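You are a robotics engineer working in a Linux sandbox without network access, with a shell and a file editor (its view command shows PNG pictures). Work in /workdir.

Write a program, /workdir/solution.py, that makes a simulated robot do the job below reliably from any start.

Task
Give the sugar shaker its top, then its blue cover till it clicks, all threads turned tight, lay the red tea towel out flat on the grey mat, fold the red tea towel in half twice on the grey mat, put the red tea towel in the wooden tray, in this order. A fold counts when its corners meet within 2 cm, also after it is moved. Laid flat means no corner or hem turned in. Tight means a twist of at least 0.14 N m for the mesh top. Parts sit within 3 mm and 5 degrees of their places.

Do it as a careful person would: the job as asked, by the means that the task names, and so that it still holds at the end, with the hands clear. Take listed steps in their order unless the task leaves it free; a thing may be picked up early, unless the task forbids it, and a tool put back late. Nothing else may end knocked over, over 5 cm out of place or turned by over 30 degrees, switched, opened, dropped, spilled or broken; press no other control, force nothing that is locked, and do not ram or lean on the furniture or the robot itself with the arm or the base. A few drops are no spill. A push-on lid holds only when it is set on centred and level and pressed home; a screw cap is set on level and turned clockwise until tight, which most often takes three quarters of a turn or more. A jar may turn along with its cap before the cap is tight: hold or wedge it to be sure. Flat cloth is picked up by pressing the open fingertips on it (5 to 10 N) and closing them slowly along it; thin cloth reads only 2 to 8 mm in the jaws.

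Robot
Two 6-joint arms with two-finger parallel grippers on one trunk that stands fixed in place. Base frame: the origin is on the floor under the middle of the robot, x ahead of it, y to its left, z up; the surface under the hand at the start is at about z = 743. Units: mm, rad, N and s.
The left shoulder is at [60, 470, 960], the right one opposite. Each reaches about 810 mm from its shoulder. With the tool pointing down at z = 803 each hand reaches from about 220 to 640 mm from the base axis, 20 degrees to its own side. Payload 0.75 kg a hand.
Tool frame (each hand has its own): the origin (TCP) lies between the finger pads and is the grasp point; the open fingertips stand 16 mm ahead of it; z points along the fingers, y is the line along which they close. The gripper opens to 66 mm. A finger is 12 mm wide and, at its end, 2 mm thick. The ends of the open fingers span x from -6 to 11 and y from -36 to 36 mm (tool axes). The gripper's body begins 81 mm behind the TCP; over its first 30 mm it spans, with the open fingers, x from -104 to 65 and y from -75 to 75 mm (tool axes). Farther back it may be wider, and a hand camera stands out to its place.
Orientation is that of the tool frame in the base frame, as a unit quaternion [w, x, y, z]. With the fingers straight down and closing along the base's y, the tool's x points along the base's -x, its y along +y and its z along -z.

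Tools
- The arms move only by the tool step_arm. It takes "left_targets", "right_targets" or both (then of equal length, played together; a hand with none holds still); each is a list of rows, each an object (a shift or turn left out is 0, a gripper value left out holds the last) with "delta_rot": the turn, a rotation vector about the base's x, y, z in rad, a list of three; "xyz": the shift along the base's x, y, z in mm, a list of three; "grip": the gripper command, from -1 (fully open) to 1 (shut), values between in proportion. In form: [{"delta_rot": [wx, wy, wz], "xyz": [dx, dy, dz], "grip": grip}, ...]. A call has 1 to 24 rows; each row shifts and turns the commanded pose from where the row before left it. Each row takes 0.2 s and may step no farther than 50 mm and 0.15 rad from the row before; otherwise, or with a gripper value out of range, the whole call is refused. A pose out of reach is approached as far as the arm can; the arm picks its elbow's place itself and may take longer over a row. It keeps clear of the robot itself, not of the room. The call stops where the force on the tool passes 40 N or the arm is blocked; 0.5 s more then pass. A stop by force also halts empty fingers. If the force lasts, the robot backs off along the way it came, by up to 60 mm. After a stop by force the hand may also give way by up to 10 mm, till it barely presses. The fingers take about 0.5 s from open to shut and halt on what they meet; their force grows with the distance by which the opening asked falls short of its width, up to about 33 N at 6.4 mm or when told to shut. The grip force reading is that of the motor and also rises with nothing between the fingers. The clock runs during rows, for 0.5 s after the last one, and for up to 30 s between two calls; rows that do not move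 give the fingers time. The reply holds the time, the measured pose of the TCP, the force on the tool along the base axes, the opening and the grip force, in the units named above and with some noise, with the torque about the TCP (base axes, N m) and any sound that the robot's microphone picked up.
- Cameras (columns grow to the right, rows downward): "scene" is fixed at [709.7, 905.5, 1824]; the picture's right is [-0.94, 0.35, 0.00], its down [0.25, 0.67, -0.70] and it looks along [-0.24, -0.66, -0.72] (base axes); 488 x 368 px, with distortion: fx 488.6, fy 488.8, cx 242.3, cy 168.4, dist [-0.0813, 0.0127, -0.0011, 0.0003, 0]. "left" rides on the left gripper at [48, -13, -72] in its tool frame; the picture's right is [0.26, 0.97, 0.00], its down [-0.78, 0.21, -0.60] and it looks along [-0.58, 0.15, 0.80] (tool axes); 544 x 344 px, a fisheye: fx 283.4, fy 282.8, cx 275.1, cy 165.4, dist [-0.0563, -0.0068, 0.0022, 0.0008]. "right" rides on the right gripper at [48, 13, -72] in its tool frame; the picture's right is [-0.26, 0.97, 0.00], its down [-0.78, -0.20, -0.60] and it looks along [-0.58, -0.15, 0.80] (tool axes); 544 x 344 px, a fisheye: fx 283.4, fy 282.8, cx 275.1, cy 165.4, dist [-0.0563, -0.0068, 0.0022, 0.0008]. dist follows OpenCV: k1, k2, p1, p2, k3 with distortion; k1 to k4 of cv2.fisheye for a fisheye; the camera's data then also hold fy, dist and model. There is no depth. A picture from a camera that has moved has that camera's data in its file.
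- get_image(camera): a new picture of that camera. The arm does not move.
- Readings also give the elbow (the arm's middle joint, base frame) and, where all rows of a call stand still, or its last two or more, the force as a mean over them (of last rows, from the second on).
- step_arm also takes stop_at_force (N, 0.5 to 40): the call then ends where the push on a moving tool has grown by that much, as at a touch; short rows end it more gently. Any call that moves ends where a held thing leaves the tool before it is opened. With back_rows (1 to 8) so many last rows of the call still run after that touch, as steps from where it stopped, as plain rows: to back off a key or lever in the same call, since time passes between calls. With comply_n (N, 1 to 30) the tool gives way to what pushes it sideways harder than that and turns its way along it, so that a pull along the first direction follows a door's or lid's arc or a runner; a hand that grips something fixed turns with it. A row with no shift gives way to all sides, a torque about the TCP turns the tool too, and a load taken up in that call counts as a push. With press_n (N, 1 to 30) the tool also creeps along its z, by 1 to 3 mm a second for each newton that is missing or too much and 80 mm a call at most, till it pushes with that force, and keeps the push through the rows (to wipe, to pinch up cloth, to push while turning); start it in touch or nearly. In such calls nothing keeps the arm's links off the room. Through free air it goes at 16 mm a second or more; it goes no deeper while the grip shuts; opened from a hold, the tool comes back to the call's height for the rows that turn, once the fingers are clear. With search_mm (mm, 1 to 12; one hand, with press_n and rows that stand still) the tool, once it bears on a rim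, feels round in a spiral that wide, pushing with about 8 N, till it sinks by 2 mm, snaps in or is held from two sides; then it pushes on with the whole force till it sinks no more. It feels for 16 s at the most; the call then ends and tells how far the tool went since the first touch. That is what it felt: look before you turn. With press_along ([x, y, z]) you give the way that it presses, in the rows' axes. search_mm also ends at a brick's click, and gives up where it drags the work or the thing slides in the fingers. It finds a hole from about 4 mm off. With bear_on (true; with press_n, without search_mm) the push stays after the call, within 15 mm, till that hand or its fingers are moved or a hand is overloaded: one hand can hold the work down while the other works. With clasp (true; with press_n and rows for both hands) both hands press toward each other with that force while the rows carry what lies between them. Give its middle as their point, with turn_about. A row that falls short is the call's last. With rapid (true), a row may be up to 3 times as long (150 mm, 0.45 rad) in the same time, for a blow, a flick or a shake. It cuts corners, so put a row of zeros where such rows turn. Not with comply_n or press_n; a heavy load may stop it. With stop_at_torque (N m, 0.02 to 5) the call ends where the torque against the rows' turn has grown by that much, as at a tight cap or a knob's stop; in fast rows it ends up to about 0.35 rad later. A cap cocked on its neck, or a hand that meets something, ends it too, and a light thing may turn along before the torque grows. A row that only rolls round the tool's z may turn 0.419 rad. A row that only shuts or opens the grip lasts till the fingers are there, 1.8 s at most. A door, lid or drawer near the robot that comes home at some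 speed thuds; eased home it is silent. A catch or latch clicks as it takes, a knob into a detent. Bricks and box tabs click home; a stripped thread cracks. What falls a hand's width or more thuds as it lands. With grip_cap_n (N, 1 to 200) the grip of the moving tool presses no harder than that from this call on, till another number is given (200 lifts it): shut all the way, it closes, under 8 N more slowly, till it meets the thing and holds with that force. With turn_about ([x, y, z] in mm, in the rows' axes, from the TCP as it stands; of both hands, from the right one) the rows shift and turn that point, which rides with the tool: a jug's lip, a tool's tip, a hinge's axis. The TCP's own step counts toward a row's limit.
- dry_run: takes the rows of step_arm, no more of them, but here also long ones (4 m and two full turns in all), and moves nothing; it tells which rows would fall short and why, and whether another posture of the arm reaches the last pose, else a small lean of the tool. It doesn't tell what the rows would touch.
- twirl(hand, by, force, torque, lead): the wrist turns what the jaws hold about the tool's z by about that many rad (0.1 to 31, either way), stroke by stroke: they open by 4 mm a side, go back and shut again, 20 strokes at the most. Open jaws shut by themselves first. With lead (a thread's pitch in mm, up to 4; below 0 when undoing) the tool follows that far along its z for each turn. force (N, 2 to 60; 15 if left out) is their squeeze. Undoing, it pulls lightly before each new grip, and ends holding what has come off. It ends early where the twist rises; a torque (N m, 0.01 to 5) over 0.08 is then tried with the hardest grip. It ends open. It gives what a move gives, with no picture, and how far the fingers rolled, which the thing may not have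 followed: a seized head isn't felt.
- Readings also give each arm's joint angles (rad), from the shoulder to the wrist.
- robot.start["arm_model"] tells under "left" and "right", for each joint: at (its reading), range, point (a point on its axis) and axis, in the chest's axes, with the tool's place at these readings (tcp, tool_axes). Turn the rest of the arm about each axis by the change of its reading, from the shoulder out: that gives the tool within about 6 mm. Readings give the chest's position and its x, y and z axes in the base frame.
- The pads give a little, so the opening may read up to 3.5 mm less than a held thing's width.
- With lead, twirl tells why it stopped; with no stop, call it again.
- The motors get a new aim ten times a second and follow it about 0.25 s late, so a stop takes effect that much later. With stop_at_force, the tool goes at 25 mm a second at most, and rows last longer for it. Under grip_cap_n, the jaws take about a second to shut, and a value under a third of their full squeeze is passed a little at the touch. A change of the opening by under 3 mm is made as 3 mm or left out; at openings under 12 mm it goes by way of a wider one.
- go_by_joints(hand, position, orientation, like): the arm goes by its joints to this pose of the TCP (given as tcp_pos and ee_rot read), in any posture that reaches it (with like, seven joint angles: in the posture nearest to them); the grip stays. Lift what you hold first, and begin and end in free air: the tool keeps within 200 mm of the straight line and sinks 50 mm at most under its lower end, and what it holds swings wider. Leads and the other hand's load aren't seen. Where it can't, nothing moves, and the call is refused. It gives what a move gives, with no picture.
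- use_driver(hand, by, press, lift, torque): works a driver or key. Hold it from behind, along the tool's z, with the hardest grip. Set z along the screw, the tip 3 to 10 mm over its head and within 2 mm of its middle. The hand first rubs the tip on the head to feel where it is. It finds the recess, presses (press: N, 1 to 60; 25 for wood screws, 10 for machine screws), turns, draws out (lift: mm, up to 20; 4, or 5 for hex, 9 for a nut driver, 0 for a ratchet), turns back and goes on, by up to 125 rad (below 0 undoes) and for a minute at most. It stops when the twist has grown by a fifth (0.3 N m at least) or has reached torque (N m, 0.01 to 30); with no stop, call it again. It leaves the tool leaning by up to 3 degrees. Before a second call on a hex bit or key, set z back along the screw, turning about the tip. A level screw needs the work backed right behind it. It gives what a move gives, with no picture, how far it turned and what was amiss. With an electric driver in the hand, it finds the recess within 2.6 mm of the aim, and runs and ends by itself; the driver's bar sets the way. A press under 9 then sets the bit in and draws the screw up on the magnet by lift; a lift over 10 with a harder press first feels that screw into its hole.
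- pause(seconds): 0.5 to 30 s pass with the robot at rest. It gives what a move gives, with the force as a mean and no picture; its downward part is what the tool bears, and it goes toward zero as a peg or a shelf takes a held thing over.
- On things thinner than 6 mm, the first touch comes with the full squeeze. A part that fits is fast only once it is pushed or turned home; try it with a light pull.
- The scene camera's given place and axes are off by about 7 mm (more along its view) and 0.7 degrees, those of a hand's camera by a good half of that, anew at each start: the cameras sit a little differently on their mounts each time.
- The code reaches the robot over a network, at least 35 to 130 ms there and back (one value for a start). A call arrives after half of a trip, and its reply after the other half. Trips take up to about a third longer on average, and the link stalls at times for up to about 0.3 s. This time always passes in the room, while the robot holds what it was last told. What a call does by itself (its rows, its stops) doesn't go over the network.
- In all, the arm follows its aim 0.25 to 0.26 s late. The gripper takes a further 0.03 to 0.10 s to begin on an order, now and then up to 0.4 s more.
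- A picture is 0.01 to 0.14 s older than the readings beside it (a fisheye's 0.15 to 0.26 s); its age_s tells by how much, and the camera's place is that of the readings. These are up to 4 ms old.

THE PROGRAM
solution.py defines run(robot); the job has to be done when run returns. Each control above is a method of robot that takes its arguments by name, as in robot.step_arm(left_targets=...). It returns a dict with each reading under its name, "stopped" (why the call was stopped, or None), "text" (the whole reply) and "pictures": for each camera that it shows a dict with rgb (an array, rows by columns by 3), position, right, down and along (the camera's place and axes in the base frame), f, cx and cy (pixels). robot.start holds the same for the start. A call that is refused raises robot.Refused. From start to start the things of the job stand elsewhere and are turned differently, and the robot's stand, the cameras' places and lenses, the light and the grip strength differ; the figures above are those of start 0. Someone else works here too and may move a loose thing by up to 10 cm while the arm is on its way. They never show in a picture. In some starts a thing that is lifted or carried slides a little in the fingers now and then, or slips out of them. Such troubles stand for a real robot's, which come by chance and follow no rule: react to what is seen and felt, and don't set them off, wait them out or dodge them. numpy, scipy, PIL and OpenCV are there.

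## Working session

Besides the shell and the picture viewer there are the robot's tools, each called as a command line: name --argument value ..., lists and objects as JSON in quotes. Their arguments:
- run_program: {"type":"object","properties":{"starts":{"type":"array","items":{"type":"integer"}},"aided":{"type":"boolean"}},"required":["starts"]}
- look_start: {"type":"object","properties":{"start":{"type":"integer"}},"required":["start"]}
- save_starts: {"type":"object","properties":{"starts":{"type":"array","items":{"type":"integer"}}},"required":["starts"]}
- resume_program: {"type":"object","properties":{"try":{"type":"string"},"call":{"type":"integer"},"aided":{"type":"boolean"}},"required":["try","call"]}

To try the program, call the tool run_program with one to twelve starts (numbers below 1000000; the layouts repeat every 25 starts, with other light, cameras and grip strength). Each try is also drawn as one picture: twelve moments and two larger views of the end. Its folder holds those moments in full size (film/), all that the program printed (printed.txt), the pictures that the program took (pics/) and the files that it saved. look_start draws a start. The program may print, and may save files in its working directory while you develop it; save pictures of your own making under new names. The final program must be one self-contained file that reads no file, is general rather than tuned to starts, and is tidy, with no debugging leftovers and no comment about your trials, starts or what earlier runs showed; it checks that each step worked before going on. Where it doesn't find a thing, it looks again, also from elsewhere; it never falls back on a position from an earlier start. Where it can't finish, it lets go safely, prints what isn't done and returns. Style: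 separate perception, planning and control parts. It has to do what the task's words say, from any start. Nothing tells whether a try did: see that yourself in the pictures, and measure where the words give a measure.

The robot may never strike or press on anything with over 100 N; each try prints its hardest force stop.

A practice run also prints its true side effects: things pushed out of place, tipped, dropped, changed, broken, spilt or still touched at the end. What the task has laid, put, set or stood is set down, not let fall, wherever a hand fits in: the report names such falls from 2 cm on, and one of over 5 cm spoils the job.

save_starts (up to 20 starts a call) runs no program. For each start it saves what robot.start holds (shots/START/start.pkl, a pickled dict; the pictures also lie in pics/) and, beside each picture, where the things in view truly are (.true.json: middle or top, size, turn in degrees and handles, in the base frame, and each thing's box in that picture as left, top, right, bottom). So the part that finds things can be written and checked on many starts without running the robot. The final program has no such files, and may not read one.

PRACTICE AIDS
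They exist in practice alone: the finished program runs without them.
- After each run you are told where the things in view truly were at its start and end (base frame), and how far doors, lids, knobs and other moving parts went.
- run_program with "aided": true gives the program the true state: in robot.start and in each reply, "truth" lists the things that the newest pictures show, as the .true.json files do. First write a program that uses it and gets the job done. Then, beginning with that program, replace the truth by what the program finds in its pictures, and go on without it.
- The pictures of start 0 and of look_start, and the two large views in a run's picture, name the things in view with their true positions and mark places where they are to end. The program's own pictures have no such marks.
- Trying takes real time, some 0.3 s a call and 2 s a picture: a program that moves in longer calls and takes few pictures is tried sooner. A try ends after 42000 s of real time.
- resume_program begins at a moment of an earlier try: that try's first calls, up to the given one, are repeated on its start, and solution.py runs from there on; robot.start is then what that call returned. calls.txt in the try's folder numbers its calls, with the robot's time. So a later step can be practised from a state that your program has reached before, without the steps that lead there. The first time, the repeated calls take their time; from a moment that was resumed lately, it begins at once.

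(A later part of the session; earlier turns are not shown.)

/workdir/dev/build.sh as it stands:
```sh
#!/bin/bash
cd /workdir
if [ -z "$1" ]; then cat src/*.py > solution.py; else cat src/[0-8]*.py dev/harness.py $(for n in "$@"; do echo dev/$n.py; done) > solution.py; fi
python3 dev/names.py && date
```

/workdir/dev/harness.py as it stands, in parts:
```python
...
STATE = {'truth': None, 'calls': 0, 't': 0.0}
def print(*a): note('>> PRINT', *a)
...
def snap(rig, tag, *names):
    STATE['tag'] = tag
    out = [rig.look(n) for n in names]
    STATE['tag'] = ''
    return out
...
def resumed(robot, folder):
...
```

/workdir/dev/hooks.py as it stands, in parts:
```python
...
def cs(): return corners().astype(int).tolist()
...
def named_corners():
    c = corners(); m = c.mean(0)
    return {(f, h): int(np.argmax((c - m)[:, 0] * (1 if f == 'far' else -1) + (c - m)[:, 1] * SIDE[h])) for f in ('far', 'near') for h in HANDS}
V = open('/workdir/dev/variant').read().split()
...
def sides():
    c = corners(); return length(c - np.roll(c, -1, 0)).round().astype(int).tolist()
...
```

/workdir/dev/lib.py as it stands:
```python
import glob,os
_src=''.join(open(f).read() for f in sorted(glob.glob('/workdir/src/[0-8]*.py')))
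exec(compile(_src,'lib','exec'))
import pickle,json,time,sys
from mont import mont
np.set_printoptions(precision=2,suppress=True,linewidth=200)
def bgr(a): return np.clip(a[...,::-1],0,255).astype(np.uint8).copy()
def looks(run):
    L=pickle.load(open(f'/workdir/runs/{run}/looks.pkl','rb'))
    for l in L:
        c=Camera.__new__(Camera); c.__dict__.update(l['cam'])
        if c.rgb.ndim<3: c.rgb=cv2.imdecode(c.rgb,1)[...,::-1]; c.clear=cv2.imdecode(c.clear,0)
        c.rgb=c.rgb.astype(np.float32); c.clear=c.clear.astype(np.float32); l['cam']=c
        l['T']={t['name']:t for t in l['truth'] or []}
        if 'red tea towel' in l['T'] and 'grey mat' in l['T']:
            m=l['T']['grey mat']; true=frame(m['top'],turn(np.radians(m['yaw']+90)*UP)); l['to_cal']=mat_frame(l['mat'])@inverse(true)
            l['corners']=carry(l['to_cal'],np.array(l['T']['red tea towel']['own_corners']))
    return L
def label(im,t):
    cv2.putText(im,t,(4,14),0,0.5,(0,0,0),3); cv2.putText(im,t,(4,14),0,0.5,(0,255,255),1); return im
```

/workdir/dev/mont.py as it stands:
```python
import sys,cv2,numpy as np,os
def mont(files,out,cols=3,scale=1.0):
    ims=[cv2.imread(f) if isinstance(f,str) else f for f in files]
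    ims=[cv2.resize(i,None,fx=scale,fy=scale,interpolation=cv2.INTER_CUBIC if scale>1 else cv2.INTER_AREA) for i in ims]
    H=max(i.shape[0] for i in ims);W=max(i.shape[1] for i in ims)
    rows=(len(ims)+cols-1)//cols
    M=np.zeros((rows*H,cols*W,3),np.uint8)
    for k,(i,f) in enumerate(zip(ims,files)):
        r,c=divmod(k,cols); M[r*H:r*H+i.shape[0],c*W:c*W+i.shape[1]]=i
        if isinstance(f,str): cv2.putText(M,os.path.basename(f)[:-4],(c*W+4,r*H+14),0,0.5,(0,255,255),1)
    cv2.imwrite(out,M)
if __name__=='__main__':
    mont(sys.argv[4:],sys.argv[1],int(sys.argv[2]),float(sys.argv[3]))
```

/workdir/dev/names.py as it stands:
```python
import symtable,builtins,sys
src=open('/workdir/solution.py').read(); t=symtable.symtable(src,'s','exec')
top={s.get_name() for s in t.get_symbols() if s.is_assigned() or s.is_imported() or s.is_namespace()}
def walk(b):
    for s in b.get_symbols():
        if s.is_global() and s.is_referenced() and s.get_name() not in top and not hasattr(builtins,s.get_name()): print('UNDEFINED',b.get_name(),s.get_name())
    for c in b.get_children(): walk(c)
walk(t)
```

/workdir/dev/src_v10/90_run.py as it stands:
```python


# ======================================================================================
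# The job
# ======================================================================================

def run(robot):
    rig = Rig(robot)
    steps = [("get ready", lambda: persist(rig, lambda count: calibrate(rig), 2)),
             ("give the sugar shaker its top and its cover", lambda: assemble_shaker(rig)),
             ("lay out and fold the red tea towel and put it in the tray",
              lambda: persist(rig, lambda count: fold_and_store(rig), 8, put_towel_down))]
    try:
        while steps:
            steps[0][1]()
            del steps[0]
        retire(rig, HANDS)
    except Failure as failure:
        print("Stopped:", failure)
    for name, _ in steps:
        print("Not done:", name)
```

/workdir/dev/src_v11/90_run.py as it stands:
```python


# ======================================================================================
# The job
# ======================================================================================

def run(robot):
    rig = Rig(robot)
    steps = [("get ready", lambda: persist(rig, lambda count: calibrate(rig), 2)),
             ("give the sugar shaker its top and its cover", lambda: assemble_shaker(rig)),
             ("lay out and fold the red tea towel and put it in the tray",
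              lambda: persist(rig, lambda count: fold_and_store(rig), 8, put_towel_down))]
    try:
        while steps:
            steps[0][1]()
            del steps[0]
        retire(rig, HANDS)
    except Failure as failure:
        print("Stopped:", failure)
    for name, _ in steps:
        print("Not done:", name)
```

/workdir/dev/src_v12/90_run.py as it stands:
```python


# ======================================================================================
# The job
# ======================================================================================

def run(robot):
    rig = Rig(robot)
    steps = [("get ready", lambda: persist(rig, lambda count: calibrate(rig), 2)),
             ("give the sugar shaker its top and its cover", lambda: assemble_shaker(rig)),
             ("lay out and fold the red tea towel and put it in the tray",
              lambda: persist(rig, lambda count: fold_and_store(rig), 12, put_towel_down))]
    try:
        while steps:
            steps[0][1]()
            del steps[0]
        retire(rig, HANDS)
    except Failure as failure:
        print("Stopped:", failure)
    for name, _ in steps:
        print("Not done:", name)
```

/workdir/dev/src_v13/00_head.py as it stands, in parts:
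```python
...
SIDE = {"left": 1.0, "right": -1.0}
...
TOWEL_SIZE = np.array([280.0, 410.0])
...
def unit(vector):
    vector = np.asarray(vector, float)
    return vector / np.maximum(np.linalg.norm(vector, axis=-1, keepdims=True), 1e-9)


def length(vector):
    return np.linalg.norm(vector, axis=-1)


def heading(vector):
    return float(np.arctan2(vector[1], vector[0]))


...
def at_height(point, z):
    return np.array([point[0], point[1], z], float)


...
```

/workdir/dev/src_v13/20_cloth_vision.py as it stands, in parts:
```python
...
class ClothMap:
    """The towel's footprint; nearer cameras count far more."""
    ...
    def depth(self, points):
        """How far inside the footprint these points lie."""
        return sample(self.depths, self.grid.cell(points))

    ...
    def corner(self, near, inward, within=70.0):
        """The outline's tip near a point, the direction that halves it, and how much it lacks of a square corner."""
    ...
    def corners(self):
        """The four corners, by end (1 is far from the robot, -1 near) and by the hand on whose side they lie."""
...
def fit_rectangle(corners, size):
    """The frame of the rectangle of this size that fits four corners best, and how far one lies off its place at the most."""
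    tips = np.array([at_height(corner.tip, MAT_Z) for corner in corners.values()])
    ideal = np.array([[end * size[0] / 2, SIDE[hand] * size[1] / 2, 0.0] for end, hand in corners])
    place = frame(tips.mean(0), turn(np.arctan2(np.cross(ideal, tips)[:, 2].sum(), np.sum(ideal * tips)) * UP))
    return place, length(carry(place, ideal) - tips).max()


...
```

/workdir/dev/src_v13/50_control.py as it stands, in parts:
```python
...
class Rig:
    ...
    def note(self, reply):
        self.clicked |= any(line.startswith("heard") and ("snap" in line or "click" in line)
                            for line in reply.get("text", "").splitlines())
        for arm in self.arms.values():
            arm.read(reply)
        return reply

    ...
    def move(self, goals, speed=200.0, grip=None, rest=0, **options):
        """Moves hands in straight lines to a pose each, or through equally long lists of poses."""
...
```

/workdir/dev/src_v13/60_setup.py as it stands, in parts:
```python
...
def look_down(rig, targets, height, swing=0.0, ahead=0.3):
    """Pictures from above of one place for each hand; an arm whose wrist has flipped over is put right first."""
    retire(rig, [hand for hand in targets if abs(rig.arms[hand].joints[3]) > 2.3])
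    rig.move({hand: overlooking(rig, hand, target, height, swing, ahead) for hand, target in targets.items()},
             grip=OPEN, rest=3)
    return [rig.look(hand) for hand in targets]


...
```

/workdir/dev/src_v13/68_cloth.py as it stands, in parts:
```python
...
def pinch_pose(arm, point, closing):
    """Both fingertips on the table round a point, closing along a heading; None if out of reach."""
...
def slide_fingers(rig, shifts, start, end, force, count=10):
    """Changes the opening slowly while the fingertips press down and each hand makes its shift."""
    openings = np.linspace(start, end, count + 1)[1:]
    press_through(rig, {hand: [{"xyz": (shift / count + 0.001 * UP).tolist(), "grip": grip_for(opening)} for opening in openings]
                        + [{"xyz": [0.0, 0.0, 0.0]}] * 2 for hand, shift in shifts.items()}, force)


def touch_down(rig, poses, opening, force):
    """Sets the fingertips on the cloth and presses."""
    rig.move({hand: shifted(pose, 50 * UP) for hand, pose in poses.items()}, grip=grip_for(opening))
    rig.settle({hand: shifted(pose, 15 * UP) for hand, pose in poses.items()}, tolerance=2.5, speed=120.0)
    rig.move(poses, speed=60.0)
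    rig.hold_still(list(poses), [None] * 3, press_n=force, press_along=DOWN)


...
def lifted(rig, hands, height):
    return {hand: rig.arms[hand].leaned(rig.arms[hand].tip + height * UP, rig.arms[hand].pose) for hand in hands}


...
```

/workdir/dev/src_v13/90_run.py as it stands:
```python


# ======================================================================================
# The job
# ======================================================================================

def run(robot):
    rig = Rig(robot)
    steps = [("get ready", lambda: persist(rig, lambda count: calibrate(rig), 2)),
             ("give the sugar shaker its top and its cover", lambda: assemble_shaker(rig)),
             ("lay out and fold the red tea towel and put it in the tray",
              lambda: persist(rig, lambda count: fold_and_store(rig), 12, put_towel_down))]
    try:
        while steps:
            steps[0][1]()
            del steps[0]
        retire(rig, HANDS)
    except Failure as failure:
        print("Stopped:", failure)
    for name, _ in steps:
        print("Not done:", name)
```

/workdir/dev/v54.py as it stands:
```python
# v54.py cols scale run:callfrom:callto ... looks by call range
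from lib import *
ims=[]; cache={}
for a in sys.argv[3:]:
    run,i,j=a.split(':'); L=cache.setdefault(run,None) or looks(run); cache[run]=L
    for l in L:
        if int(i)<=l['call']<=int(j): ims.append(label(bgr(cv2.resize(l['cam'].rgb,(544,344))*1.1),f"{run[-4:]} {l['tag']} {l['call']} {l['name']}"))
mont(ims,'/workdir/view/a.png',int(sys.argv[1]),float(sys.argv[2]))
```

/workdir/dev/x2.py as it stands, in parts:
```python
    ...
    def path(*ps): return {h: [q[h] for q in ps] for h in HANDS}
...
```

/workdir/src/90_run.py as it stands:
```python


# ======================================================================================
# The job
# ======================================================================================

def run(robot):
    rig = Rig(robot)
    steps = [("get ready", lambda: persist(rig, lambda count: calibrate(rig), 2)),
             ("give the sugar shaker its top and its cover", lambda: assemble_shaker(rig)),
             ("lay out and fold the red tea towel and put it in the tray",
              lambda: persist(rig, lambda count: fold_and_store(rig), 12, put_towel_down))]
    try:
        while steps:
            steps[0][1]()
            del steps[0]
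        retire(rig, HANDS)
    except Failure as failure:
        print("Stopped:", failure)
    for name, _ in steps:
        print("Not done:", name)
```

```bash
cd /workdir && diff <(sed '/development harness/,$d' runs/064_start151/solution.py | sed -n '/Planning: handling cloth/,$p') <(sed '/development harness/,$d' runs/076_start202/solution.py | sed -n '/Planning: handling cloth/,$p') | cut -c1-200; diff <(sed '/development harness/,$d' runs/064_start151/solution.py | sed -n '/^# Control/,/Planning: finding/p') <(sed '/development harness/,$d' runs/076_start202/solution.py | sed -n '/^# Control/,/Planning: finding/p') | cut -c1-200
```

```text
5c5,6
< THINNEST_GRIP = 0.05
---
> FIRM_GRIP = 14.0
> THINNEST_GRIP, THICKEST_GRIP = 0.05, 25.0
10c11
<     return THINNEST_GRIP < arm.opening < 25.0
---
>     return THINNEST_GRIP < arm.opening < THICKEST_GRIP
54,55d54
<     if any(pose is None for pose in poses.values()):
<         raise Failure("the towel lies out of reach")
64a64,65
>     if any(pose is None for pose in poses.values()):
>         return False
67c68,70
<     rig.hold_still(hands, [grip_for(max(rig.arms[hand].opening for hand in hands) + 4), SHUT, None])
---
>     for arm in [rig.arms[hand] for hand in hands] * 2:
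>         if arm.squeeze < FIRM_GRIP:
>             rig.hold_still([arm.hand], [grip_for(arm.opening + 4), SHUT, None])
76c79
<     reply = rig.move(goals, speed=speed, **options)
---
>     stopped = rig.move(goals, speed=speed, **options)["stopped"]
79c82
<     if reply["stopped"]:
---
>     if stopped:
101a105
> CORNER_MARGINS = np.array([12.0, 9.0])
104c108
< DOG_EAR = 10.5
---
> DOG_EAR = 6.5
156c160
<             for further in (0.0, 50.0):
---
>             for further, aside in ((0.0, 0.0), (50.0, 0.0), (30.0, 40.0), (30.0, -40.0)):
158,159c162,163
<                 carry_cloth(rig, {holder: holder_pose(share), catcher: watching(share, aim, swing, distance + further)},
<                             [holder], rest=6)
---
>                 view = watching(share, aim, swing, distance + further) @ frame([0.0, aside, 0.0])
>                 carry_cloth(rig, {holder: holder_pose(share), catcher: view}, [holder], rest=6)
185c189
<         rig.hold_still([catcher], [SHUT])
---
>         rig.hold_still([catcher], [SHUT, None, None])
219d222
<         poses[hand] = pinch_pose(rig.arms[hand], corner.tip + (9 * side + (5 + CORNER_OPENING / 2) * hem)[:2], heading(hem))
220a224
>         poses[hand] = pinch_pose(rig.arms[hand], corner.tip + (CORNER_MARGINS @ [side, hem] + shifts[hand])[:2], heading(hem))
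225c229
<         rig.arms[hand].hold = Hold(heading(corner.inward) - azimuth, np.array([11.0, CORNER_OPENING + 5]), True)
---
>         rig.arms[hand].hold = Hold(heading(corner.inward) - azimuth, CORNER_MARGINS + [2.0, CORNER_OPENING], True)
237a242,257
> def take_by_middle(rig, cloth):
>     hand = nearest_hand(rig, cloth.centre)
>     retire(rig, [other(hand)])
>     if not pinch(rig, {hand: pinch_inside(cloth, rig.arms[hand], 44.0)}, 44.0):
>         raise Failure("the fingers closed without the towel")
>     return hand, FIRST_DROP
> 
> 
> def take_by_corner(rig, cloth):
>     hand, corner = min(itertools.product(HANDS, cloth.corners().values()),
>                        key=lambda pair: 2 * pair[1].bluntness + ((rig.arms[pair[0]].distance(pair[1].tip) - 420) / 50) ** 2)
>     retire(rig, [other(hand)])
>     take_corner(rig, hand, corner, (1, -1, 1))
>     return hand, LONGEST_DROP
> 
> 
240c260
<     hand, drop = nearest_hand(rig, cloth.centre), FIRST_DROP
---
>     hand = nearest_hand(rig, cloth.centre)
245,250c265,269
<     if cloth.share > 0.48 or not pinch(rig, {hand: pinch_inside(cloth, rig.arms[hand], 44.0)}, 44.0):
<         hand, corner = min(itertools.product(HANDS, cloth.corners().values()),
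<                            key=lambda pair: pair[1].bluntness + ((rig.arms[pair[0]].distance(pair[1].tip) - 420) / 50) ** 2)
<         retire(rig, [other(hand)])
<         take_corner(rig, hand, corner, (1, -1, 1))
<         drop = LONGEST_DROP
---
>     first, second = (take_by_middle, take_by_corner) if cloth.share < 0.48 else (take_by_corner, take_by_middle)
>     try:
>         hand, drop = first(rig, cloth)
>     except Failure:
>         hand, drop = second(rig, cloth)
381c400
<     return (miss < 7.5 and bluntest(corners) < DOG_EAR and cloth.dent(place, TOWEL_SIZE) < 10.5
---
>     return (miss < 7.5 and bluntest(corners) < DOG_EAR and cloth.dent(place, TOWEL_SIZE) < 10
387c406
<     return {end: abs(size - TOWEL_SIZE[1]) + max(corners[end, hand].bluntness for hand in HANDS)
---
>     return {end: abs(size - TOWEL_SIZE[1]) + 2 * max(corners[end, hand].bluntness for hand in HANDS)
406c425
<     """Stretches the opened towel, or lays it anew by its better hem, till it is flat; gives its corners, or None."""
---
>     """Stretches the opened towel, or lays it anew by its better hem, till it is flat; gives its map."""
409a429,430
>         if cloth.share < 0.75:
>             raise Failure("the towel did not open")
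412,413c433,435
<             return corners
<         if pulls < (3 if bluntest(corners) < DOG_EAR else 1) and fit_rectangle(corners, TOWEL_SIZE)[1] < 30:
---
>             return cloth
>         turned_in = bluntest(corners) >= DOG_EAR or side_lengths(corners)[1].min() < TOWEL_SIZE[1] - 22
>         if pulls < (1 if turned_in else 3) and fit_rectangle(corners, TOWEL_SIZE)[1] < 30:
420c442
<             return None
---
>             raise Failure("the towel did not come to lie flat")
427,436c449,452
<     """Lays the towel out flat on the mat; gives its corners."""
<     for count in range(3):
<         cloth = find_towel(rig)
<         if count or cloth.share < 0.8 or length(cloth.centre - towel_place(rig)[:2, 3]) > 60:
<             take_long_hem(rig, *lift_towel(rig, cloth))
<             lay_by_hem(rig, 1)
<         corners = smooth_towel(rig)
<         if corners is not None:
<             return corners
<     raise Failure("the towel did not come to lie flat")
---
>     """Lays the towel out flat on the mat; gives its map."""
>     take_long_hem(rig, *lift_towel(rig, find_towel(rig)))
>     lay_by_hem(rig, 1)
>     return smooth_towel(rig)
441c457
<     idle, arm = sorted(rig.arms.values(), key=lambda arm: (holds_cloth(arm), arm.tip[2]))
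---
>     idle, arm = sorted(rig.arms.values(), key=lambda arm: (holds_cloth(arm), arm.opening < THICKEST_GRIP, arm.tip[2]))
445c461
<     if holds_cloth(arm) and arm.tip[2] > MAT_Z + 30:
---
>     if arm.opening < THICKEST_GRIP and arm.tip[2] > MAT_Z + 30:
461a478,485
> WIDEST_STACK = 15.5
> HIGHEST_LUMP = 9.0
> 
> # The first fold, as legs of places ahead of the towel's middle, heights, and tilts of the left and the right hand; the hems
> # come down at a flat angle, so that they trail.
> DRAPE = (((10, 165, 0, 0), (135, 155, 0.45, 0.3)),
>          ((122, 129, 0.4, 0.25), (60, 110, 0.15, 0), (5, 82, 0, 0), (-35, 50, 0.2, 0), (-80, 18, 0.4, 0)))
> DRAPE_END = (-100, 8, 0.4, 0)
465,466c489,490
<          ((10, 115, -3), (45, 105, -3), (65, 85, 4), (77, 48, 10)))
< SWING_END = (90, 10, 18)
---
>          ((10, 105, -3), (45, 72, 2), (65, 55, 6), (77, 45, 10), (88.5, 32, 14)))
> SWING_END = (88.6, 10, 16)
508c532
<     shift = min(rig.calibration.mat[1] - 25, -110.0) - place[1, 3]
---
>     shift = np.clip(rig.calibration.mat[1] - 50, -135.0, -20.0) - place[1, 3]
510,518c534,541
<     def station(x, height, tilt=0.0):
<         floors = {"left": 0.0, "right": 50.0 * (place[1, 3] + shift < rig.calibration.mat[1] - 60)}
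<         return {hand: gripping(arm, carry(place, [x, shift + SIDE[hand] * span / 2, max(height, floors[hand])]),
<                                heading(-place[:3, 1]), tilt * (hand == "left"), leans[hand]) for hand, arm in rig.arms.items()}
< 
<     carry_cloth(rig, through(lifted(rig, HANDS, 58.0), station(25.0, 160.0), station(95.0, 150.0)), HANDS, speed=120.0, rest=3)
<     carry_cloth(rig, through(station(50.0, 118.0), station(5.0, 85.0), station(-35.0, 50.0, 0.2), station(-80.0, 18.0, 0.4)),
<                 HANDS, speed=100.0)
<     rig.settle(station(-100.0, 8.0, 0.4), speed=80.0, tolerance=3.0)
---
>     def station(x, height, *tilts):
>         return {hand: gripping(rig.arms[hand], carry(place, [x, shift + SIDE[hand] * span / 2, height]),
>                                heading(-place[:3, 1]), tilt, leans[hand]) for hand, tilt in zip(HANDS, tilts)}
> 
>     hanging_up, laying = ([station(*point) for point in leg] for leg in DRAPE)
>     carry_cloth(rig, through(lifted(rig, HANDS, 58.0), *hanging_up), HANDS, speed=120.0, rest=3)
>     carry_cloth(rig, through(*laying), HANDS, speed=100.0)
>     rig.settle(station(*DRAPE_END), speed=80.0, tolerance=3.0)
522c545
<     """Holds the strip's left end down by its hem, near its free corners."""
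---
>     """Holds the strip's left end down by its hem, near its free corners; gives the strip's half length at them."""
526c549,550
<     if length(corner.tip - expected[:2]) > 20:
---
>     miss = (corner.tip - expected[:2]) @ pivot[:2, :2]
>     if not -4.5 < miss[0] < 6 or abs(miss[1]) > 20:
532a557
>     return radius + miss[1] - 2
543c568
<     pin_end(rig, pivot, radius)
---
>     radii = [radius, pin_end(rig, pivot, radius)]
547,548c572,573
<         side = np.clip(-(angle + 40) / 45, -1, 1)
<         tip = (pivot[:3, 3] + np.sqrt((radius + beyond) ** 2 - height ** 2) * level_direction(azimuth)
---
>         side, reach = np.clip(-(angle + 40) / 45, -1, 1), np.interp(angle, (0, 75), radii) + beyond
>         tip = (pivot[:3, 3] + np.sqrt(reach ** 2 - height ** 2) * level_direction(azimuth)
555c580
<     rig.move({"left": [shifted(pin, 15 * UP + 15 * LEFT), shifted(pin, 50 * UP + 70 * LEFT)]}, speed=100.0)
---
>     rig.move({"left": [shifted(pin, up * UP + left * LEFT) for up, left in ((5, 0), (15, 15), (50, 70))]}, speed=100.0)
562,566c587,592
< def packet_corners(rig, place):
<     """The corners of the twice folded towel, which has to lie square in the given frame."""
<     corners = survey(rig, place, {"right": (0, -60)}, {"right": (0, 60)}).corners()
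<     sides = np.array(sorted(side_lengths(corners), key=np.mean))
<     if np.abs(sides - PACKET_SIZE[:, None]).max() > 30:
---
> def inspect_packet(rig, place, phase, highest_lump=HIGHEST_LUMP):
>     """The twice folded towel's corners, from the folded one to the stack of the free ones at the frame's far left."""
>     whole = survey(rig, place, {"right": (0, 60)}, {"right": (0, -60)})
>     corners = sorted(whole.corners().values(), key=lambda corner: corner.tip @ place[:2, :2] @ PACKET_SIZE)
>     tips, stack = np.array([corner.tip for corner in corners]), corners[-1]
>     if np.any(np.abs(np.sort(length(tips[:3] - stack.tip)) - [*PACKET_SIZE, length(PACKET_SIZE)]) > [30, 30, 55]):
568c594,602
<     return corners
---
>     z = place[2, 3] + 7
>     cloth = ClothMap(look_down(rig, {nearest_hand(rig, stack.tip): stack.tip + 28 * stack.inward}, 170.0, 0.0, 0.1), z)
>     free = stacked_tips(cloth, cloth.corner(stack.tip, stack.inward), z + 2, phase)
>     if length(free[:, None] - free).max() > WIDEST_STACK:
>         raise Failure("the folded towel's corners do not meet")
>     if lump_height(whole.cameras + cloth.cameras, tips, place[2, 3]) > highest_lump:
>         raise Failure("the folded towel bulges as over a corner that is turned in")
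>     retire(rig, ["left"])
>     return tips
604c638
< def put_in_tray(rig, corners):
---
> def put_in_tray(rig, tips):
607,608c641
<     tip = corners[-1, "right"].tip
<     shovel_corner(rig, arm, tip, level_direction(heading(corners[1, "left"].tip - tip)))
---
>     shovel_corner(rig, arm, tips[0], level_direction(heading(tips[-1] - tips[0])))
626c659
< def check_tray(rig, tray):
---
> def check_tray(rig, tray, phase):
629,631c662,664
<     corners = packet_corners(rig, tray @ frame(np.zeros(3), turn(np.pi / 2 * UP)))
<     tips = carry(inverse(tray), [at_height(corner.tip, TRAY_FLOOR_Z) for corner in corners.values()])
<     if np.any(np.abs(tips[:, :2]) > TRAY_SIZE / 2 + 18) or length(tips[:, :2].mean(0)) > 50:
---
>     tips = inspect_packet(rig, tray @ frame(np.zeros(3), turn(np.pi / 2 * UP)), phase, 2 * HIGHEST_LUMP)
>     tips = (tips - tray[:2, 3]) @ tray[:2, :2]
>     if np.any(np.abs(tips) > TRAY_SIZE / 2 + 18) or length(tips.mean(0)) > 58:
636,638c669,674
<     fold_lengthwise(rig, spread_towel(rig))
<     corners = packet_corners(rig, fold_across(rig))
<     check_tray(rig, put_in_tray(rig, corners))
---
>     cloth = spread_towel(rig)
>     corners = cloth.corners()
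>     phase = plaid_phase(cloth, corners[-1, "right"], MAT_Z + 2)[0]
>     fold_lengthwise(rig, corners)
>     tips = inspect_packet(rig, fold_across(rig), phase)
>     check_tray(rig, put_in_tray(rig, tips), phase)
32c32
<         self.force = np.array(reply[self.hand + "_wrist_force"])
---
>         self.squeeze = reply[self.hand + "_grasp_force"]
246d245
< CAMERA_LEAN = 0.64
284c283,284
<     """Pictures from above of one place for each hand."""
---
>     """Pictures from above of one place for each hand; an arm whose wrist has flipped over is put right first."""
>     retire(rig, [hand for hand in targets if abs(rig.arms[hand].joints[3]) > 2.3])
```

```bash
cd /workdir; for n in 207 205; do echo == $n; grep -E ">>" runs/076_start$n/log.txt | grep -E "pinch|catch|flaps|lay_by|PRINT" | sed 's/aim.*lean/lean/' | cut -c1-170; done
```

```text
== 207
[54 79s] >> PRINT Setback: the mesh top is not where it was
[221 319s] >> < pinch True lean [0.0] l:w4.1 tip[446 357 743] c0@79
[240 351s] >> < catch_lowest_corner span 304 l:w3.7 tip[ 387   -1 1207] c2@83 r:w1.9 tip[354  22 930] c0@36
[262 392s] >> < catch_lowest_corner span 458 l:w1.9 tip[406 -34 872] c2@46 r:w1.4 tip[ 390    0 1308] c0@28
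[266 404s] >> < flaps {'left': 0.32, 'right': 0.0}
[270 410s] >> < flaps {'left': 0.37, 'right': 0.0}
[279 422s] >> < pinch True lean [0.0] l:w1.9 tip[286 218 757] c2@38 r:w2.4 tip[443 -92 745] c1@21
[287 445s] >> < lay_by_hem 1
[306 471s] >> < pinch True lean [0.0, 0.0] l:w2.4 tip[348 136 745] c3@22 r:w2.4 tip[ 299 -168  745] c0@20
[315 495s] >> < lay_by_hem -1
[356 548s] >> < pinch True lean [0.0, 0.0] l:w2.4 tip[305  99 746] c3@21 r:w2.0 tip[ 303 -204  745] c0@20
[365 568s] >> < lay_by_hem -1
[408 624s] >> < pinch True lean [0.0, 0.0] l:w2.4 tip[311 101 746] c3@21 r:w2.4 tip[ 310 -197  745] c0@19
[417 648s] >> < lay_by_hem -1
[437 672s] >> PRINT Setback: the towel did not come to lie flat
[458 702s] >> < pinch True lean [0.0] r:w2.4 tip[ 361 -230  745] c0@21
[478 736s] >> < catch_lowest_corner span 423 l:w1.9 tip[435  -3 908] c2@27 r:w2.4 tip[ 391    0 1307] c0@26
[499 772s] >> < catch_lowest_corner span 478 l:w1.9 tip[ 390    1 1309] c2@20 r:w1.9 tip[370   0 849] c0@24
[503 784s] >> < flaps {'left': 0.42, 'right': 0.04}
[507 789s] >> < flaps {'left': 0.48, 'right': 0.07}
[516 801s] >> < pinch True lean [0.0] l:w1.9 tip[289 226 761] c2@21 r:w2.6 tip[470 -39 746] c1@14
[525 821s] >> < lay_by_hem 1
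[540 843s] >> < pinch True lean [0.0, 0.0] l:w2.6 tip[315 114 746] c3@21 r:w2.6 tip[ 300 -197  745] c0@20
[547 864s] >> < lay_by_hem -1
[577 903s] >> < pinch True lean [0.0, 0.0] l:w2.2 tip[306  90 746] c3@21 r:w2.6 tip[ 309 -188  745] c0@19
[584 920s] >> < lay_by_hem -1
[615 965s] >> < pinch True lean [0.0, 0.0] l:w2.4 tip[309  93 746] c3@21 r:w2.0 tip[ 302 -197  745] c0@20
[623 983s] >> < lay_by_hem -1
[643 1007s] >> PRINT Setback: the towel did not come to lie flat
[666 1044s] >> < pinch True lean [0.0] l:w2.4 tip[340 139 745] c3@22
[685 1076s] >> < catch_lowest_corner span 416 l:w2.4 tip[ 390    1 1289] c3@25 r:w1.9 tip[438 -13 892] c1@5
[723 1137s] >> < catch_lowest_corner span 454 l:w1.4 tip[332  38 879] c3@3 r:w1.9 tip[ 389    0 1319] c1@6
[727 1149s] >> < flaps {'left': 0.03, 'right': 0.43}
[731 1154s] >> < flaps {'left': 0.03, 'right': 0.42}
[740 1166s] >> < pinch True lean [0.0] l:w2.6 tip[475  60 745] c2@21 r:w1.9 tip[ 281 -214  763] c1@5
[747 1183s] >> < lay_by_hem 1
[777 1223s] >> < pinch True lean [0.0, 0.0] l:w2.6 tip[307  83 746] c3@21 r:w2.6 tip[ 326 -208  745] c0@21
[784 1245s] >> < lay_by_hem -1
[811 1280s] >> < pinch True lean [0.0, 0.0] l:w2.4 tip[302 103 745] c3@21 r:w2.2 tip[ 302 -198  745] c0@20
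[820 1300s] >> < lay_by_hem -1
[850 1339s] >> < pinch True lean [0.0, 0.0] l:w2.4 tip[303  99 746] c3@22 r:w2.4 tip[ 303 -189  745] c0@21
[857 1361s] >> < lay_by_hem -1
[877 1385s] >> PRINT Setback: the towel did not come to lie flat
[898 1416s] >> < pinch True lean [0.0] r:w2.4 tip[ 336 -230  745] c0@20
[917 1448s] >> < catch_lowest_corner span 420 l:w1.9 tip[363 -14 902] c2@24 r:w2.4 tip[ 390    0 1303] c0@26
[942 1490s] >> < catch_lowest_corner span 470 l:w1.9 tip[ 388   -1 1311] c2@18 r:w1.7 tip[323 -14 863] c0@25
== 205
[224 300s] >> < pinch True lean [0.0] l:w3.9 tip[442 353 743] c0@73
[243 331s] >> < catch_lowest_corner span 292 l:w3.9 tip[ 390    0 1207] c2@87 r:w2.0 tip[362  22 936] c0@21
[264 365s] >> < catch_lowest_corner span 488 l:w1.6 tip[394 -58 842] c2@38 r:w2.0 tip[ 389    1 1306] c0@24
[268 377s] >> < flaps {'left': 0.03, 'right': 0.48}
[272 382s] >> < flaps {'left': 0.03, 'right': 0.51}
[282 396s] >> < pinch True lean [0.0] l:w2.7 tip[458  68 745] c3@21 r:w2.0 tip[ 282 -226  762] c0@16
[290 413s] >> < lay_by_hem 1
[321 453s] >> < pinch True lean [0.0, 0.0] l:w2.7 tip[298 111 745] c2@20 r:w2.7 tip[ 305 -182  745] c1@19
[328 470s] >> < lay_by_hem -1
[344 488s] >> < pinch True lean [0.0, 0.0] l:w2.3 tip[294 112 745] c2@22 r:w2.7 tip[ 295 -194  745] c1@21
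[351 510s] >> < lay_by_hem -1
[381 551s] >> < pinch True lean [0.0, 0.0] l:w3.9 tip[546 120 746] c3@4 r:w2.3 tip[ 550 -194  745] c0@20
[388 572s] >> < lay_by_hem 1
[395 578s] >> PRINT Setback: the towel did not come to lie flat
[418 614s] >> < pinch True lean [0.0] l:w2.3 tip[370 130 746] c2@16
[437 644s] >> < catch_lowest_corner span 376 l:w2.3 tip[ 388    0 1244] c2@62 r:w2.0 tip[434 -10 892] c0@24
[458 678s] >> < catch_lowest_corner span 473 l:w2.0 tip[406  25 855] c2@29 r:w2.0 tip[ 389    0 1310] c0@23
[462 689s] >> < flaps {'left': 0.02, 'right': 0.55}
[466 694s] >> < flaps {'left': 0.04, 'right': 0.47}
[475 706s] >> < pinch True lean [0.0] l:w2.0 tip[466  56 745] c3@27 r:w2.0 tip[ 280 -225  763] c0@15
[483 723s] >> < lay_by_hem 1
[513 762s] >> < pinch True lean [0.05, 0.0] l:w2.3 tip[546 109 745] c3@23 r:w2.3 tip[ 561 -197  745] c0@21
[521 784s] >> < lay_by_hem 1
[553 834s] >> < pinch True lean [0.25, 0.0] l:w2.7 tip[565  89 747] c3@30 r:w2.3 tip[ 553 -205  745] c0@20
[560 851s] >> < lay_by_hem 1
[590 888s] >> < pinch True lean [0.0, 0.0] l:w2.3 tip[288 112 746] c2@15 r:w2.7 tip[ 297 -168  744] c1@20
[597 905s] >> < lay_by_hem -1
[619 929s] >> PRINT Setback: the towel did not come to lie flat
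[641 960s] >> < pinch True lean [0.0] r:w2.3 tip[ 508 -175  746] c0@30
[660 992s] >> < catch_lowest_corner span 420 l:w2.0 tip[336 -33 906] c2@31 r:w2.3 tip[ 390    0 1306] c0@53
[681 1026s] >> < catch_lowest_corner span 472 l:w2.0 tip[ 390   -2 1306] c2@26 r:w1.6 tip[396  76 856] c0@13
[685 1038s] >> < flaps {'left': 0.0, 'right': 0.0}
[689 1043s] >> < flaps {'left': 0.0, 'right': 0.0}
[710 1077s] >> < catch_lowest_corner span 462 l:w2.0 tip[ 387    1 1313] c2@26 r:w2.0 tip[393  51 869] c0@18
[714 1088s] >> < flaps {'left': 0.05, 'right': 0.0}
[718 1093s] >> < flaps {'left': 0.0, 'right': 0.0}
[745 1136s] >> < catch_lowest_corner span 469 l:w2.0 tip[295 -31 867] c2@29 r:w2.0 tip[ 390    0 1309] c0@21
[749 1147s] >> < flaps {'left': 0.03, 'right': 0.46}
[753 1152s] >> < flaps {'left': 0.03, 'right': 0.38}
[763 1166s] >> < pinch True lean [0.0] l:w2.3 tip[414  66 745] c3@25 r:w1.6 tip[ 279 -222  764] c0@14
[771 1188s] >> < lay_by_hem 1
[801 1227s] >> < pinch True lean [0.0, 0.0] l:w2.7 tip[304 130 745] c2@21 r:w2.3 tip[ 304 -168  744] c1@21
[808 1249s] >> < lay_by_hem -1
[825 1269s] >> < pinch True lean [0.0, 0.0] l:w2.3 tip[536 104 749] c3@22 r:w2.0 tip[ 559 -191  746] c0@19
[832 1286s] >> < lay_by_hem 1
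[868 1340s] >> < pinch True lean [0.2, 0.0] l:w2.3 tip[579 103 746] c3@19 r:w2.0 tip[ 555 -185  745] c0@20
[875 1361s] >> < lay_by_hem 1
[909 1401s] >> PRINT Setback: the towel did not come to lie flat
[932 1437s] >> < pinch True lean [0.0] l:w2.3 tip[334 161 745] c2@20
[951 1467s] >> < catch_lowest_corner span 423 l:w2.3 tip[ 388    0 1298] c2@23 r:w1.6 tip[445  -3 897] c0@26
```

```bash
cd /workdir/dev; rm -f ../view/a.png; python3 v54.py 2 1.4 076_start207:668:683 076_start207:508:510
```

```text
(no output)
```

View /workdir/view/a.png

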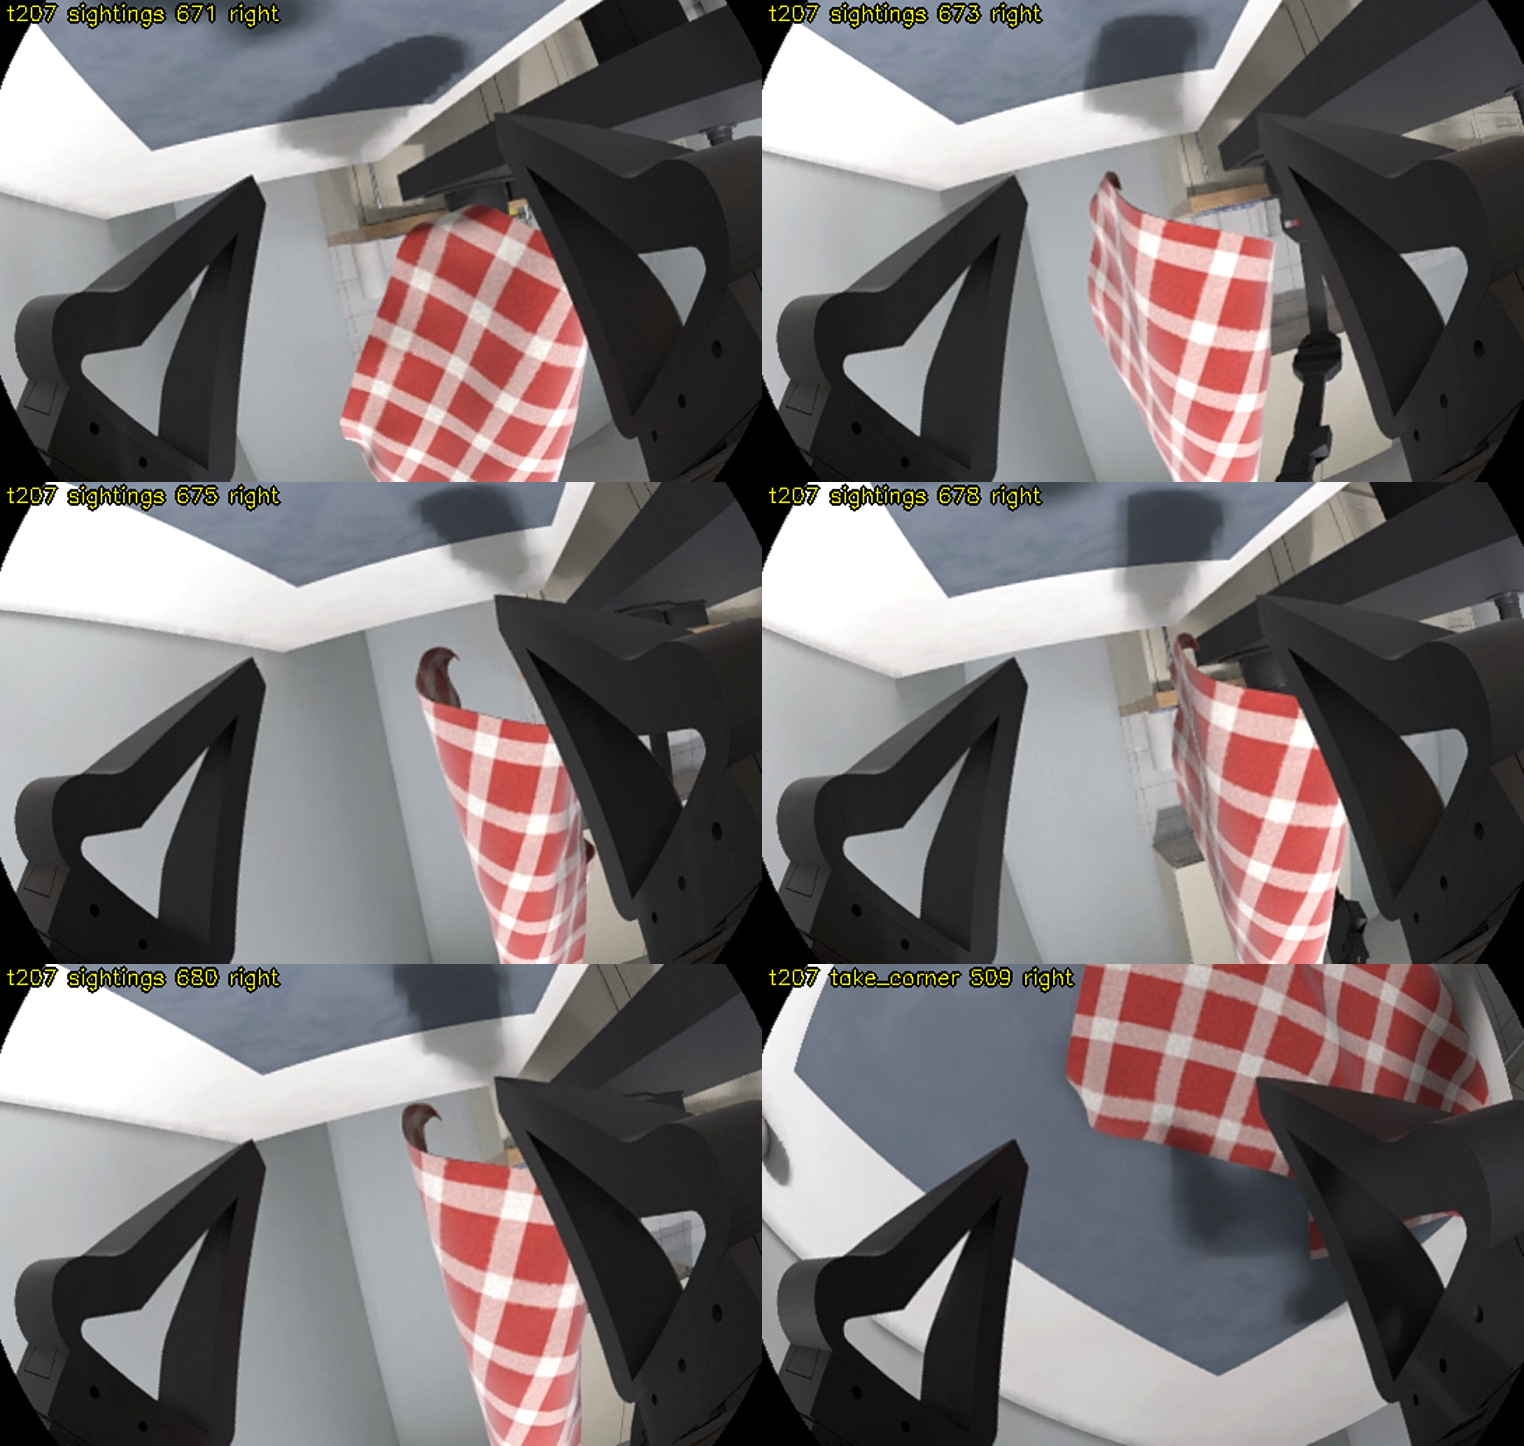

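```bash
cd /workdir/dev; cat > tuckstat.py <<'E'
from lib import *
import re
# per survey of the spread towel: state of each own corner
cache=pickle.load(open('tuck.pkl','rb')) if os.path.exists('tuck.pkl') else {}
for r in sys.argv[1:]:
  for f in sorted(glob.glob(f'/workdir/runs/{r}_*/log.txt')):
    run=f.split('/')[3]
    if run not in cache:
      L=looks(run); ev=[]; act=''
      for l in open(f):
        if '>>' not in l: continue
        call=int(l[1:].split()[0])
        m=re.search(r"flaps (\{.*\})",l)
        if m: fl=eval(m.group(1)); act='A' if fl['left']>fl['right'] else 'B'
        if '< lay_by_hem' in l and 'FAILED' not in l and act not in ('A','B'): act='N' if '-1' in l.split('lay_by_hem')[1] else 'F'
        if '< stretch_diagonal' in l: act='s'
        m=re.search(r'< (unroll|iron)',l)
        if m: act+=m[1][0]
        if 'FLAT' in l: ev.append('=')
        if 'Setback' in l and ev: ev.append('!'); act=''
        if 'SURVEY miss' in l and act:
            ls=[x for x in L if x['call']<=call and x['tag']=='survey'][-4:]
            cm=ClothMap([x['cam'] for x in ls]); c=ls[-1]['corners']; cs=cm.corners()
            row=[]
            for key,k in cs.items():
                i=int(np.argmin(length(c[:,:2]-k.tip))); row.append((key,i,float((c[i,:2]-k.tip)@k.inward),float(length(c[i,:2]-k.tip)),float(cm.depth(c[i:i+1,:2])[0]),float(c[i,2]),float(k.bluntness)))
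            ev.append((act,call,row,float(fit_rectangle(cs,TOWEL_SIZE)[1]))); act=''
      cache[run]=ev
    s=''
    for e in cache[run]:
        if isinstance(e,str): s+=e+' '; continue
        s+=e[0]
        for key,i,al,d,dep,z,b in e[2]:
            if dep>6 or d>14: s+=f"[{'F' if key[0]>0 else 'N'}{key[1][0]}{i}{'u' if z<745.5 else 'o'}{d:.0f} b{b:.0f}]"
            elif b>=6.5: s+=f"[{'F' if key[0]>0 else 'N'}{key[1][0]}{i}? z{z-743:.0f} b{b:.0f}]"
        s+=f"{e[3]:.0f} "
    print(run[:3],run[9:],s,flush=True)
pickle.dump(cache,open('tuck.pkl','wb'))
E
timeout 570 python3 tuckstat.py 076 069 066 065
```

```text
076 202 B9 s5 = ! B17 s7 = ! A11 s5 = ! A6 = 
076 203 A9 s3 = ! ! B14 s6 = ! ! 
076 204 B[Nr1u55 b7]49 F[Fl3u10 b13]9 s[Fl3u12 b14]5 N[Fl3u87 b11][Fr0u36 b15]76 N[Fl3u18 b6][Fr0u59 b23]56 ! ! B3 = ! B[Nl3? z12 b7][Nr0u15 b1]11 s[Nl3? z12 b7]21 F[Nl3? z12 b7]6 s6 = ! 
076 205 B[Fl3u16 b13]13 s[Fl3u16 b12]9 N[Fl3u48 b14]36 N[Fl3u23 b3]20 s[Fl3u28 b7]22 F[Fl3u19 b2][Nl2u34 b1]39 ! B[Nl2u34 b1]22 s[Nl2u31 b3]41 F[Fl3u16 b13][Nl2u33 b2]22 s[Fl3u15 b10][Nl2u33 b2]37 F[Fl3? z4 b8][Nl2u16 b0]16 s[Fl3? z3 b9][Nl2u16 b0]22 N[Fl3o30 b13][Fr0u35 b1][Nl2u16 b3]28 s[Fl3o36 b12][Fr0u34 b1][Nl2u15 b1]46 ! B10 s[Fl3? z-1 b9]9 N[Nl2u16 b3]31 F[Nl2u27 b2]25 s[Nl2u28 b0]29 F15 s8 s11 ! 
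076 206 B[Fl3u11 b14]15 s[Fl3u11 b13]6 N[Fl3u11 b14]9 s[Fl3u13 b13]7 N[Fl3u10 b13][Nl2u22 b4]34 F[Fl3? z1 b13][Nl2o32 b1]22 s6 = 
076 207 A48 N[Fr1u35 b4]23 s[Fr1u34 b3]23 s[Fr1u36 b7]23 N[Fr1u36 b6]21 s[Fr1u37 b4]20 s[Fr1u28 b26]16 N[Fr1u27 b26]15 s[Fr1u31 b24]18 ! A[Fr1o39 b-1]41 N[Fr1u31 b8]24 s[Fr1u30 b6]23 N[Fr1u28 b8]21 s[Fr1u24 b7]18 N[Fr1u22 b9]16 s[Fr1u21 b6]16 ! B[Fr1u15 b14]17 s[Fr1u12 b15]12 N[Fr1u20 b17]12 s[Fr1u18 b15]11 N[Fr1u18 b7]12 s[Fr1u17 b15]12 N[Fr1u19 b15]11 s[Fr1u17 b14]12 ! 
076 208 B7 = ! A[Fl1o25 b-1]8 s12 s5 = 
076 209 A8 s4 = ! ! B12 s4 = ! A17 s4 = ! 
076 210 B4 = ! ! ! A7 = 
076 211 B[Fr0u39 b1]28 s[Fr0u35 b3]23 s[Fr0u37 b2]18 s[Fr0u36 b2]18 N8 s4 = ! A9 s4 = ! A[Nl2u16 b1]13 s[Nl2u16 b0]18 F[Fl3u7 b12][Nl2u16 b1]12 s[Fl3u14 b13][Nl2u16 b1]17 N[Fr0u17 b2][Nl2u17 b1]16 s[Fr0u16 b2][Nl2u15 b1]25 F[Fl3u12 b11][Fr0u17 b1][Nl2u16 b0]19 s[Fl3? z13 b9][Fr0u17 b1][Nl2u17 b0]26 ! B[Fl3o26 b5]27 
076 212 A[Fl2o27 b3][Fr1u31 b2][Nl3o32 b3]41 N[Fl2o29 b2][Nl3o22 b1]38 F20 s7 s5 = 
076 213 B9 s3 = 
069 186 A[Fl2o24 b1]16 s16 s6 = 
069 187 A4 = Traceback (most recent call last):
  File "/workdir/dev/tuckstat.py", line 12, in <module>
    call=int(l[1:].split()[0])
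ValueError: invalid literal for int() with base 10: "note('>>"
```

```bash
cd /workdir/dev; timeout 570 python3 tuckstat.py 064 063 062; grep -l "def free_corner" src_v*/*.py ../runs/*/solution.py | tail -3; f=$(grep -l "def free_corner" ../runs/*/solution.py | tail -1); sed -n '/^def free_corner/,/^def /p' $f
```

```text
064 151 B[Fl3u32 b1]28 s[Fl3u33 b5]24 s[Fl3u25 b4]26 s[Fl3u26 b2]23 N11 s7 = 
064 152 A4 s3 = 
064 153 B[Fl3? z1 b12]34 N[Fr0u17 b-1]14 s6 = 
064 154 A9 s9 s5 = 
064 155 A10 s5 = 
064 156 
064 157 B11 s5 = 
064 158 B12 s4 = 
064 159 B[Nr1u123 b4]93 F3 = 
064 160 A16 s5 = 
064 161 
064 162 B15 s4 = 
063 139 A15 s4 = 
063 140 A16 s5 = 
063 141 A5 = 
063 142 B[Fl3u13 b12]14 s[Fl3u13 b12]9 N24 s3 = 
063 143 B[Nl2u16 b0]21 s[Nl2u15 b0]22 s[Nl2u16 b1]12 s[Nl2u17 b1]13 N28 s21 s4 s4 = 
063 144 B6 = 
063 145 A2 = 
063 146 B6 = 
063 147 A5 = 
063 148 B10 s5 = 
063 149 A[Nr0o32 b1]25 s[Nr0u31 b2]25 s4 = ! A7 = 
063 150 B5 = 
062 12 A[Nl2u34 b16]38 N[Nl2o27 b3][Nr1o29 b0]55 F16 s5 = 
062 126 B[Nl3u16 b10][Nr0? z5 b16]63 F[Nl3? z14 b8]8 s[Nl3? z14 b7]4 = 
062 128 B[Fr1u29 b23]33 
062 132 
062 135 A[Nr1o47 b1]36 N[Nr1o64 b1]53 F8 s4 = 
062 136 A14 s8 s8 = 
062 137 B13 s5 = 
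062 138 A[Nr1o27 b3]40 F7 s5 = 
062 15 
062 16 B[Nl3o30 b1]29 s9 F6 = 
062 19 B[Nl2o36 b4][Nr1o30 b3]29 s[Nl2o67 b-4][Nr1o30 b1]31 N[Fl3u31 b5][Nl2o37 b3][Nr1o34 b0]51 N[Fl3u21 b6][Nl2o44 b2][Nr1o33 b0]36 N[Fl3u46 b-1][Nl2o42 b6][Nr1o31 b1]45 
062 21 A[Nl2o18 b0]29 s20 s8 s3 = 
```

```bash
cd /workdir; cat > dev/u1.py <<'E'
LIMIT = 9000
def see(rig, hand, near, inward, tag):
    STATE['tag'] = tag
    cloth = ClothMap(look_down(rig, {hand: near + 25 * inward}, 170.0, 0.0, 0.1)); STATE['tag'] = ''
    k = cloth.corner(near, inward, 90.0); c = corners(); i = int(np.argmin(length(c[:, :2] - k.tip)))
    note('>>', tag, 'tip', k.tip, 'b', round(float(k.bluntness)), 'own', i, c[i], 'rel', c[i, :2] - k.tip, 'depth', cloth.depth(c[i:i+1, :2]), sides())
    return k
def drag(rig, hand, point, shift, force, count=10):
    arm = rig.arms[hand]
    pose = pinch_pose(arm, point, heading(shift))
    touch_down(rig, {hand: pose}, 0.0, force)
    snap(rig, 'down', hand); note('>> down', arm.tip, cs())
    slide_fingers(rig, {hand: at_height(shift, 0)}, 0.0, 0.0, force, count)
    snap(rig, 'slid', hand); note('>> slid', arm.tip, cs())
    rig.move(lifted(rig, [hand], 80.0), speed=120.0)
def experiment(robot):
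    rig = resumed(robot, V[0]); hand = V[1]; end = int(V[2])
    snap(rig, 'start', 'scene')
    inward = unit([-end, -SIDE[hand]]); near = corners()[named_corners()['far' if end > 0 else 'near', hand]][:2]
    k = see(rig, hand, near, inward, 'before')
    for force in (3.0, 8.0):
        drag(rig, hand, k.tip + 8 * k.inward, 30 * k.inward, force)
        k = see(rig, hand, k.tip, inward, f'in{force}')
        drag(rig, hand, k.tip + 40 * k.inward, -30 * k.inward, 3.0)
        k = see(rig, hand, k.tip, inward, 'out')
E
echo "076_start207 right 1" > dev/variant; dev/build.sh hooks hooks2 u1; sed -n 422,426p runs/076_start207/calls.txt
```

```text
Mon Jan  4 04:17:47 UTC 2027
422 654.3 s step_arm
423 654.5 s get_image
424 654.6 s get_image
425 657.0 s step_arm
426 658.5 s step_arm
```

resume_program --try "076_start207" --call 424 --aided true

```text
start 207: the program ran to its end; ended at 721 s after 56 calls; force stops 0; side effects: none; picture: runs/077_start207/film.png
truly, at the start (base frame, mm): shaker can middle [717.0, -346.0, 781.0], turned -123.0 degrees; mesh top middle [654.0, -431.0, 750.0], turned -84.0 degrees; blue cover middle [570.0, 299.0, 746.0], turned -76.0 degrees; red tea towel middle [428.0, 341.0, 762.0], its own corners [[390.0, 315.0, 742.0], [424.0, 227.0, 741.0], [496.0, 242.0, 770.0], [512.0, 443.0, 741.0]], 26% lying open; grey mat top [443.0, -60.0, 743.0], turned -90.0 degrees; linen tray top [402.0, -469.0, 745.0], turned -86.0 degrees; wooden tray middle [402.0, -469.0, 752.0], turned -86.0 degrees
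truly, at the end (base frame, mm): shaker can middle [717.0, -345.0, 781.0], turned -137.0 degrees; mesh top middle [717.0, -345.0, 822.0], turned 95.0 degrees; blue cover middle [717.0, -345.0, 831.0], turned -169.0 degrees; red tea towel middle [451.0, -76.0, 744.0], its own corners [[313.0, -284.0, 744.0], [564.0, -244.0, 744.0], [585.0, 137.0, 746.0], [300.0, 125.0, 748.0]], 100% lying open; grey mat top [443.0, -60.0, 743.0], turned -90.0 degrees; linen tray top [402.0, -469.0, 745.0], turned -86.0 degrees; wooden tray middle [402.0, -469.0, 752.0], turned -86.0 degrees
```

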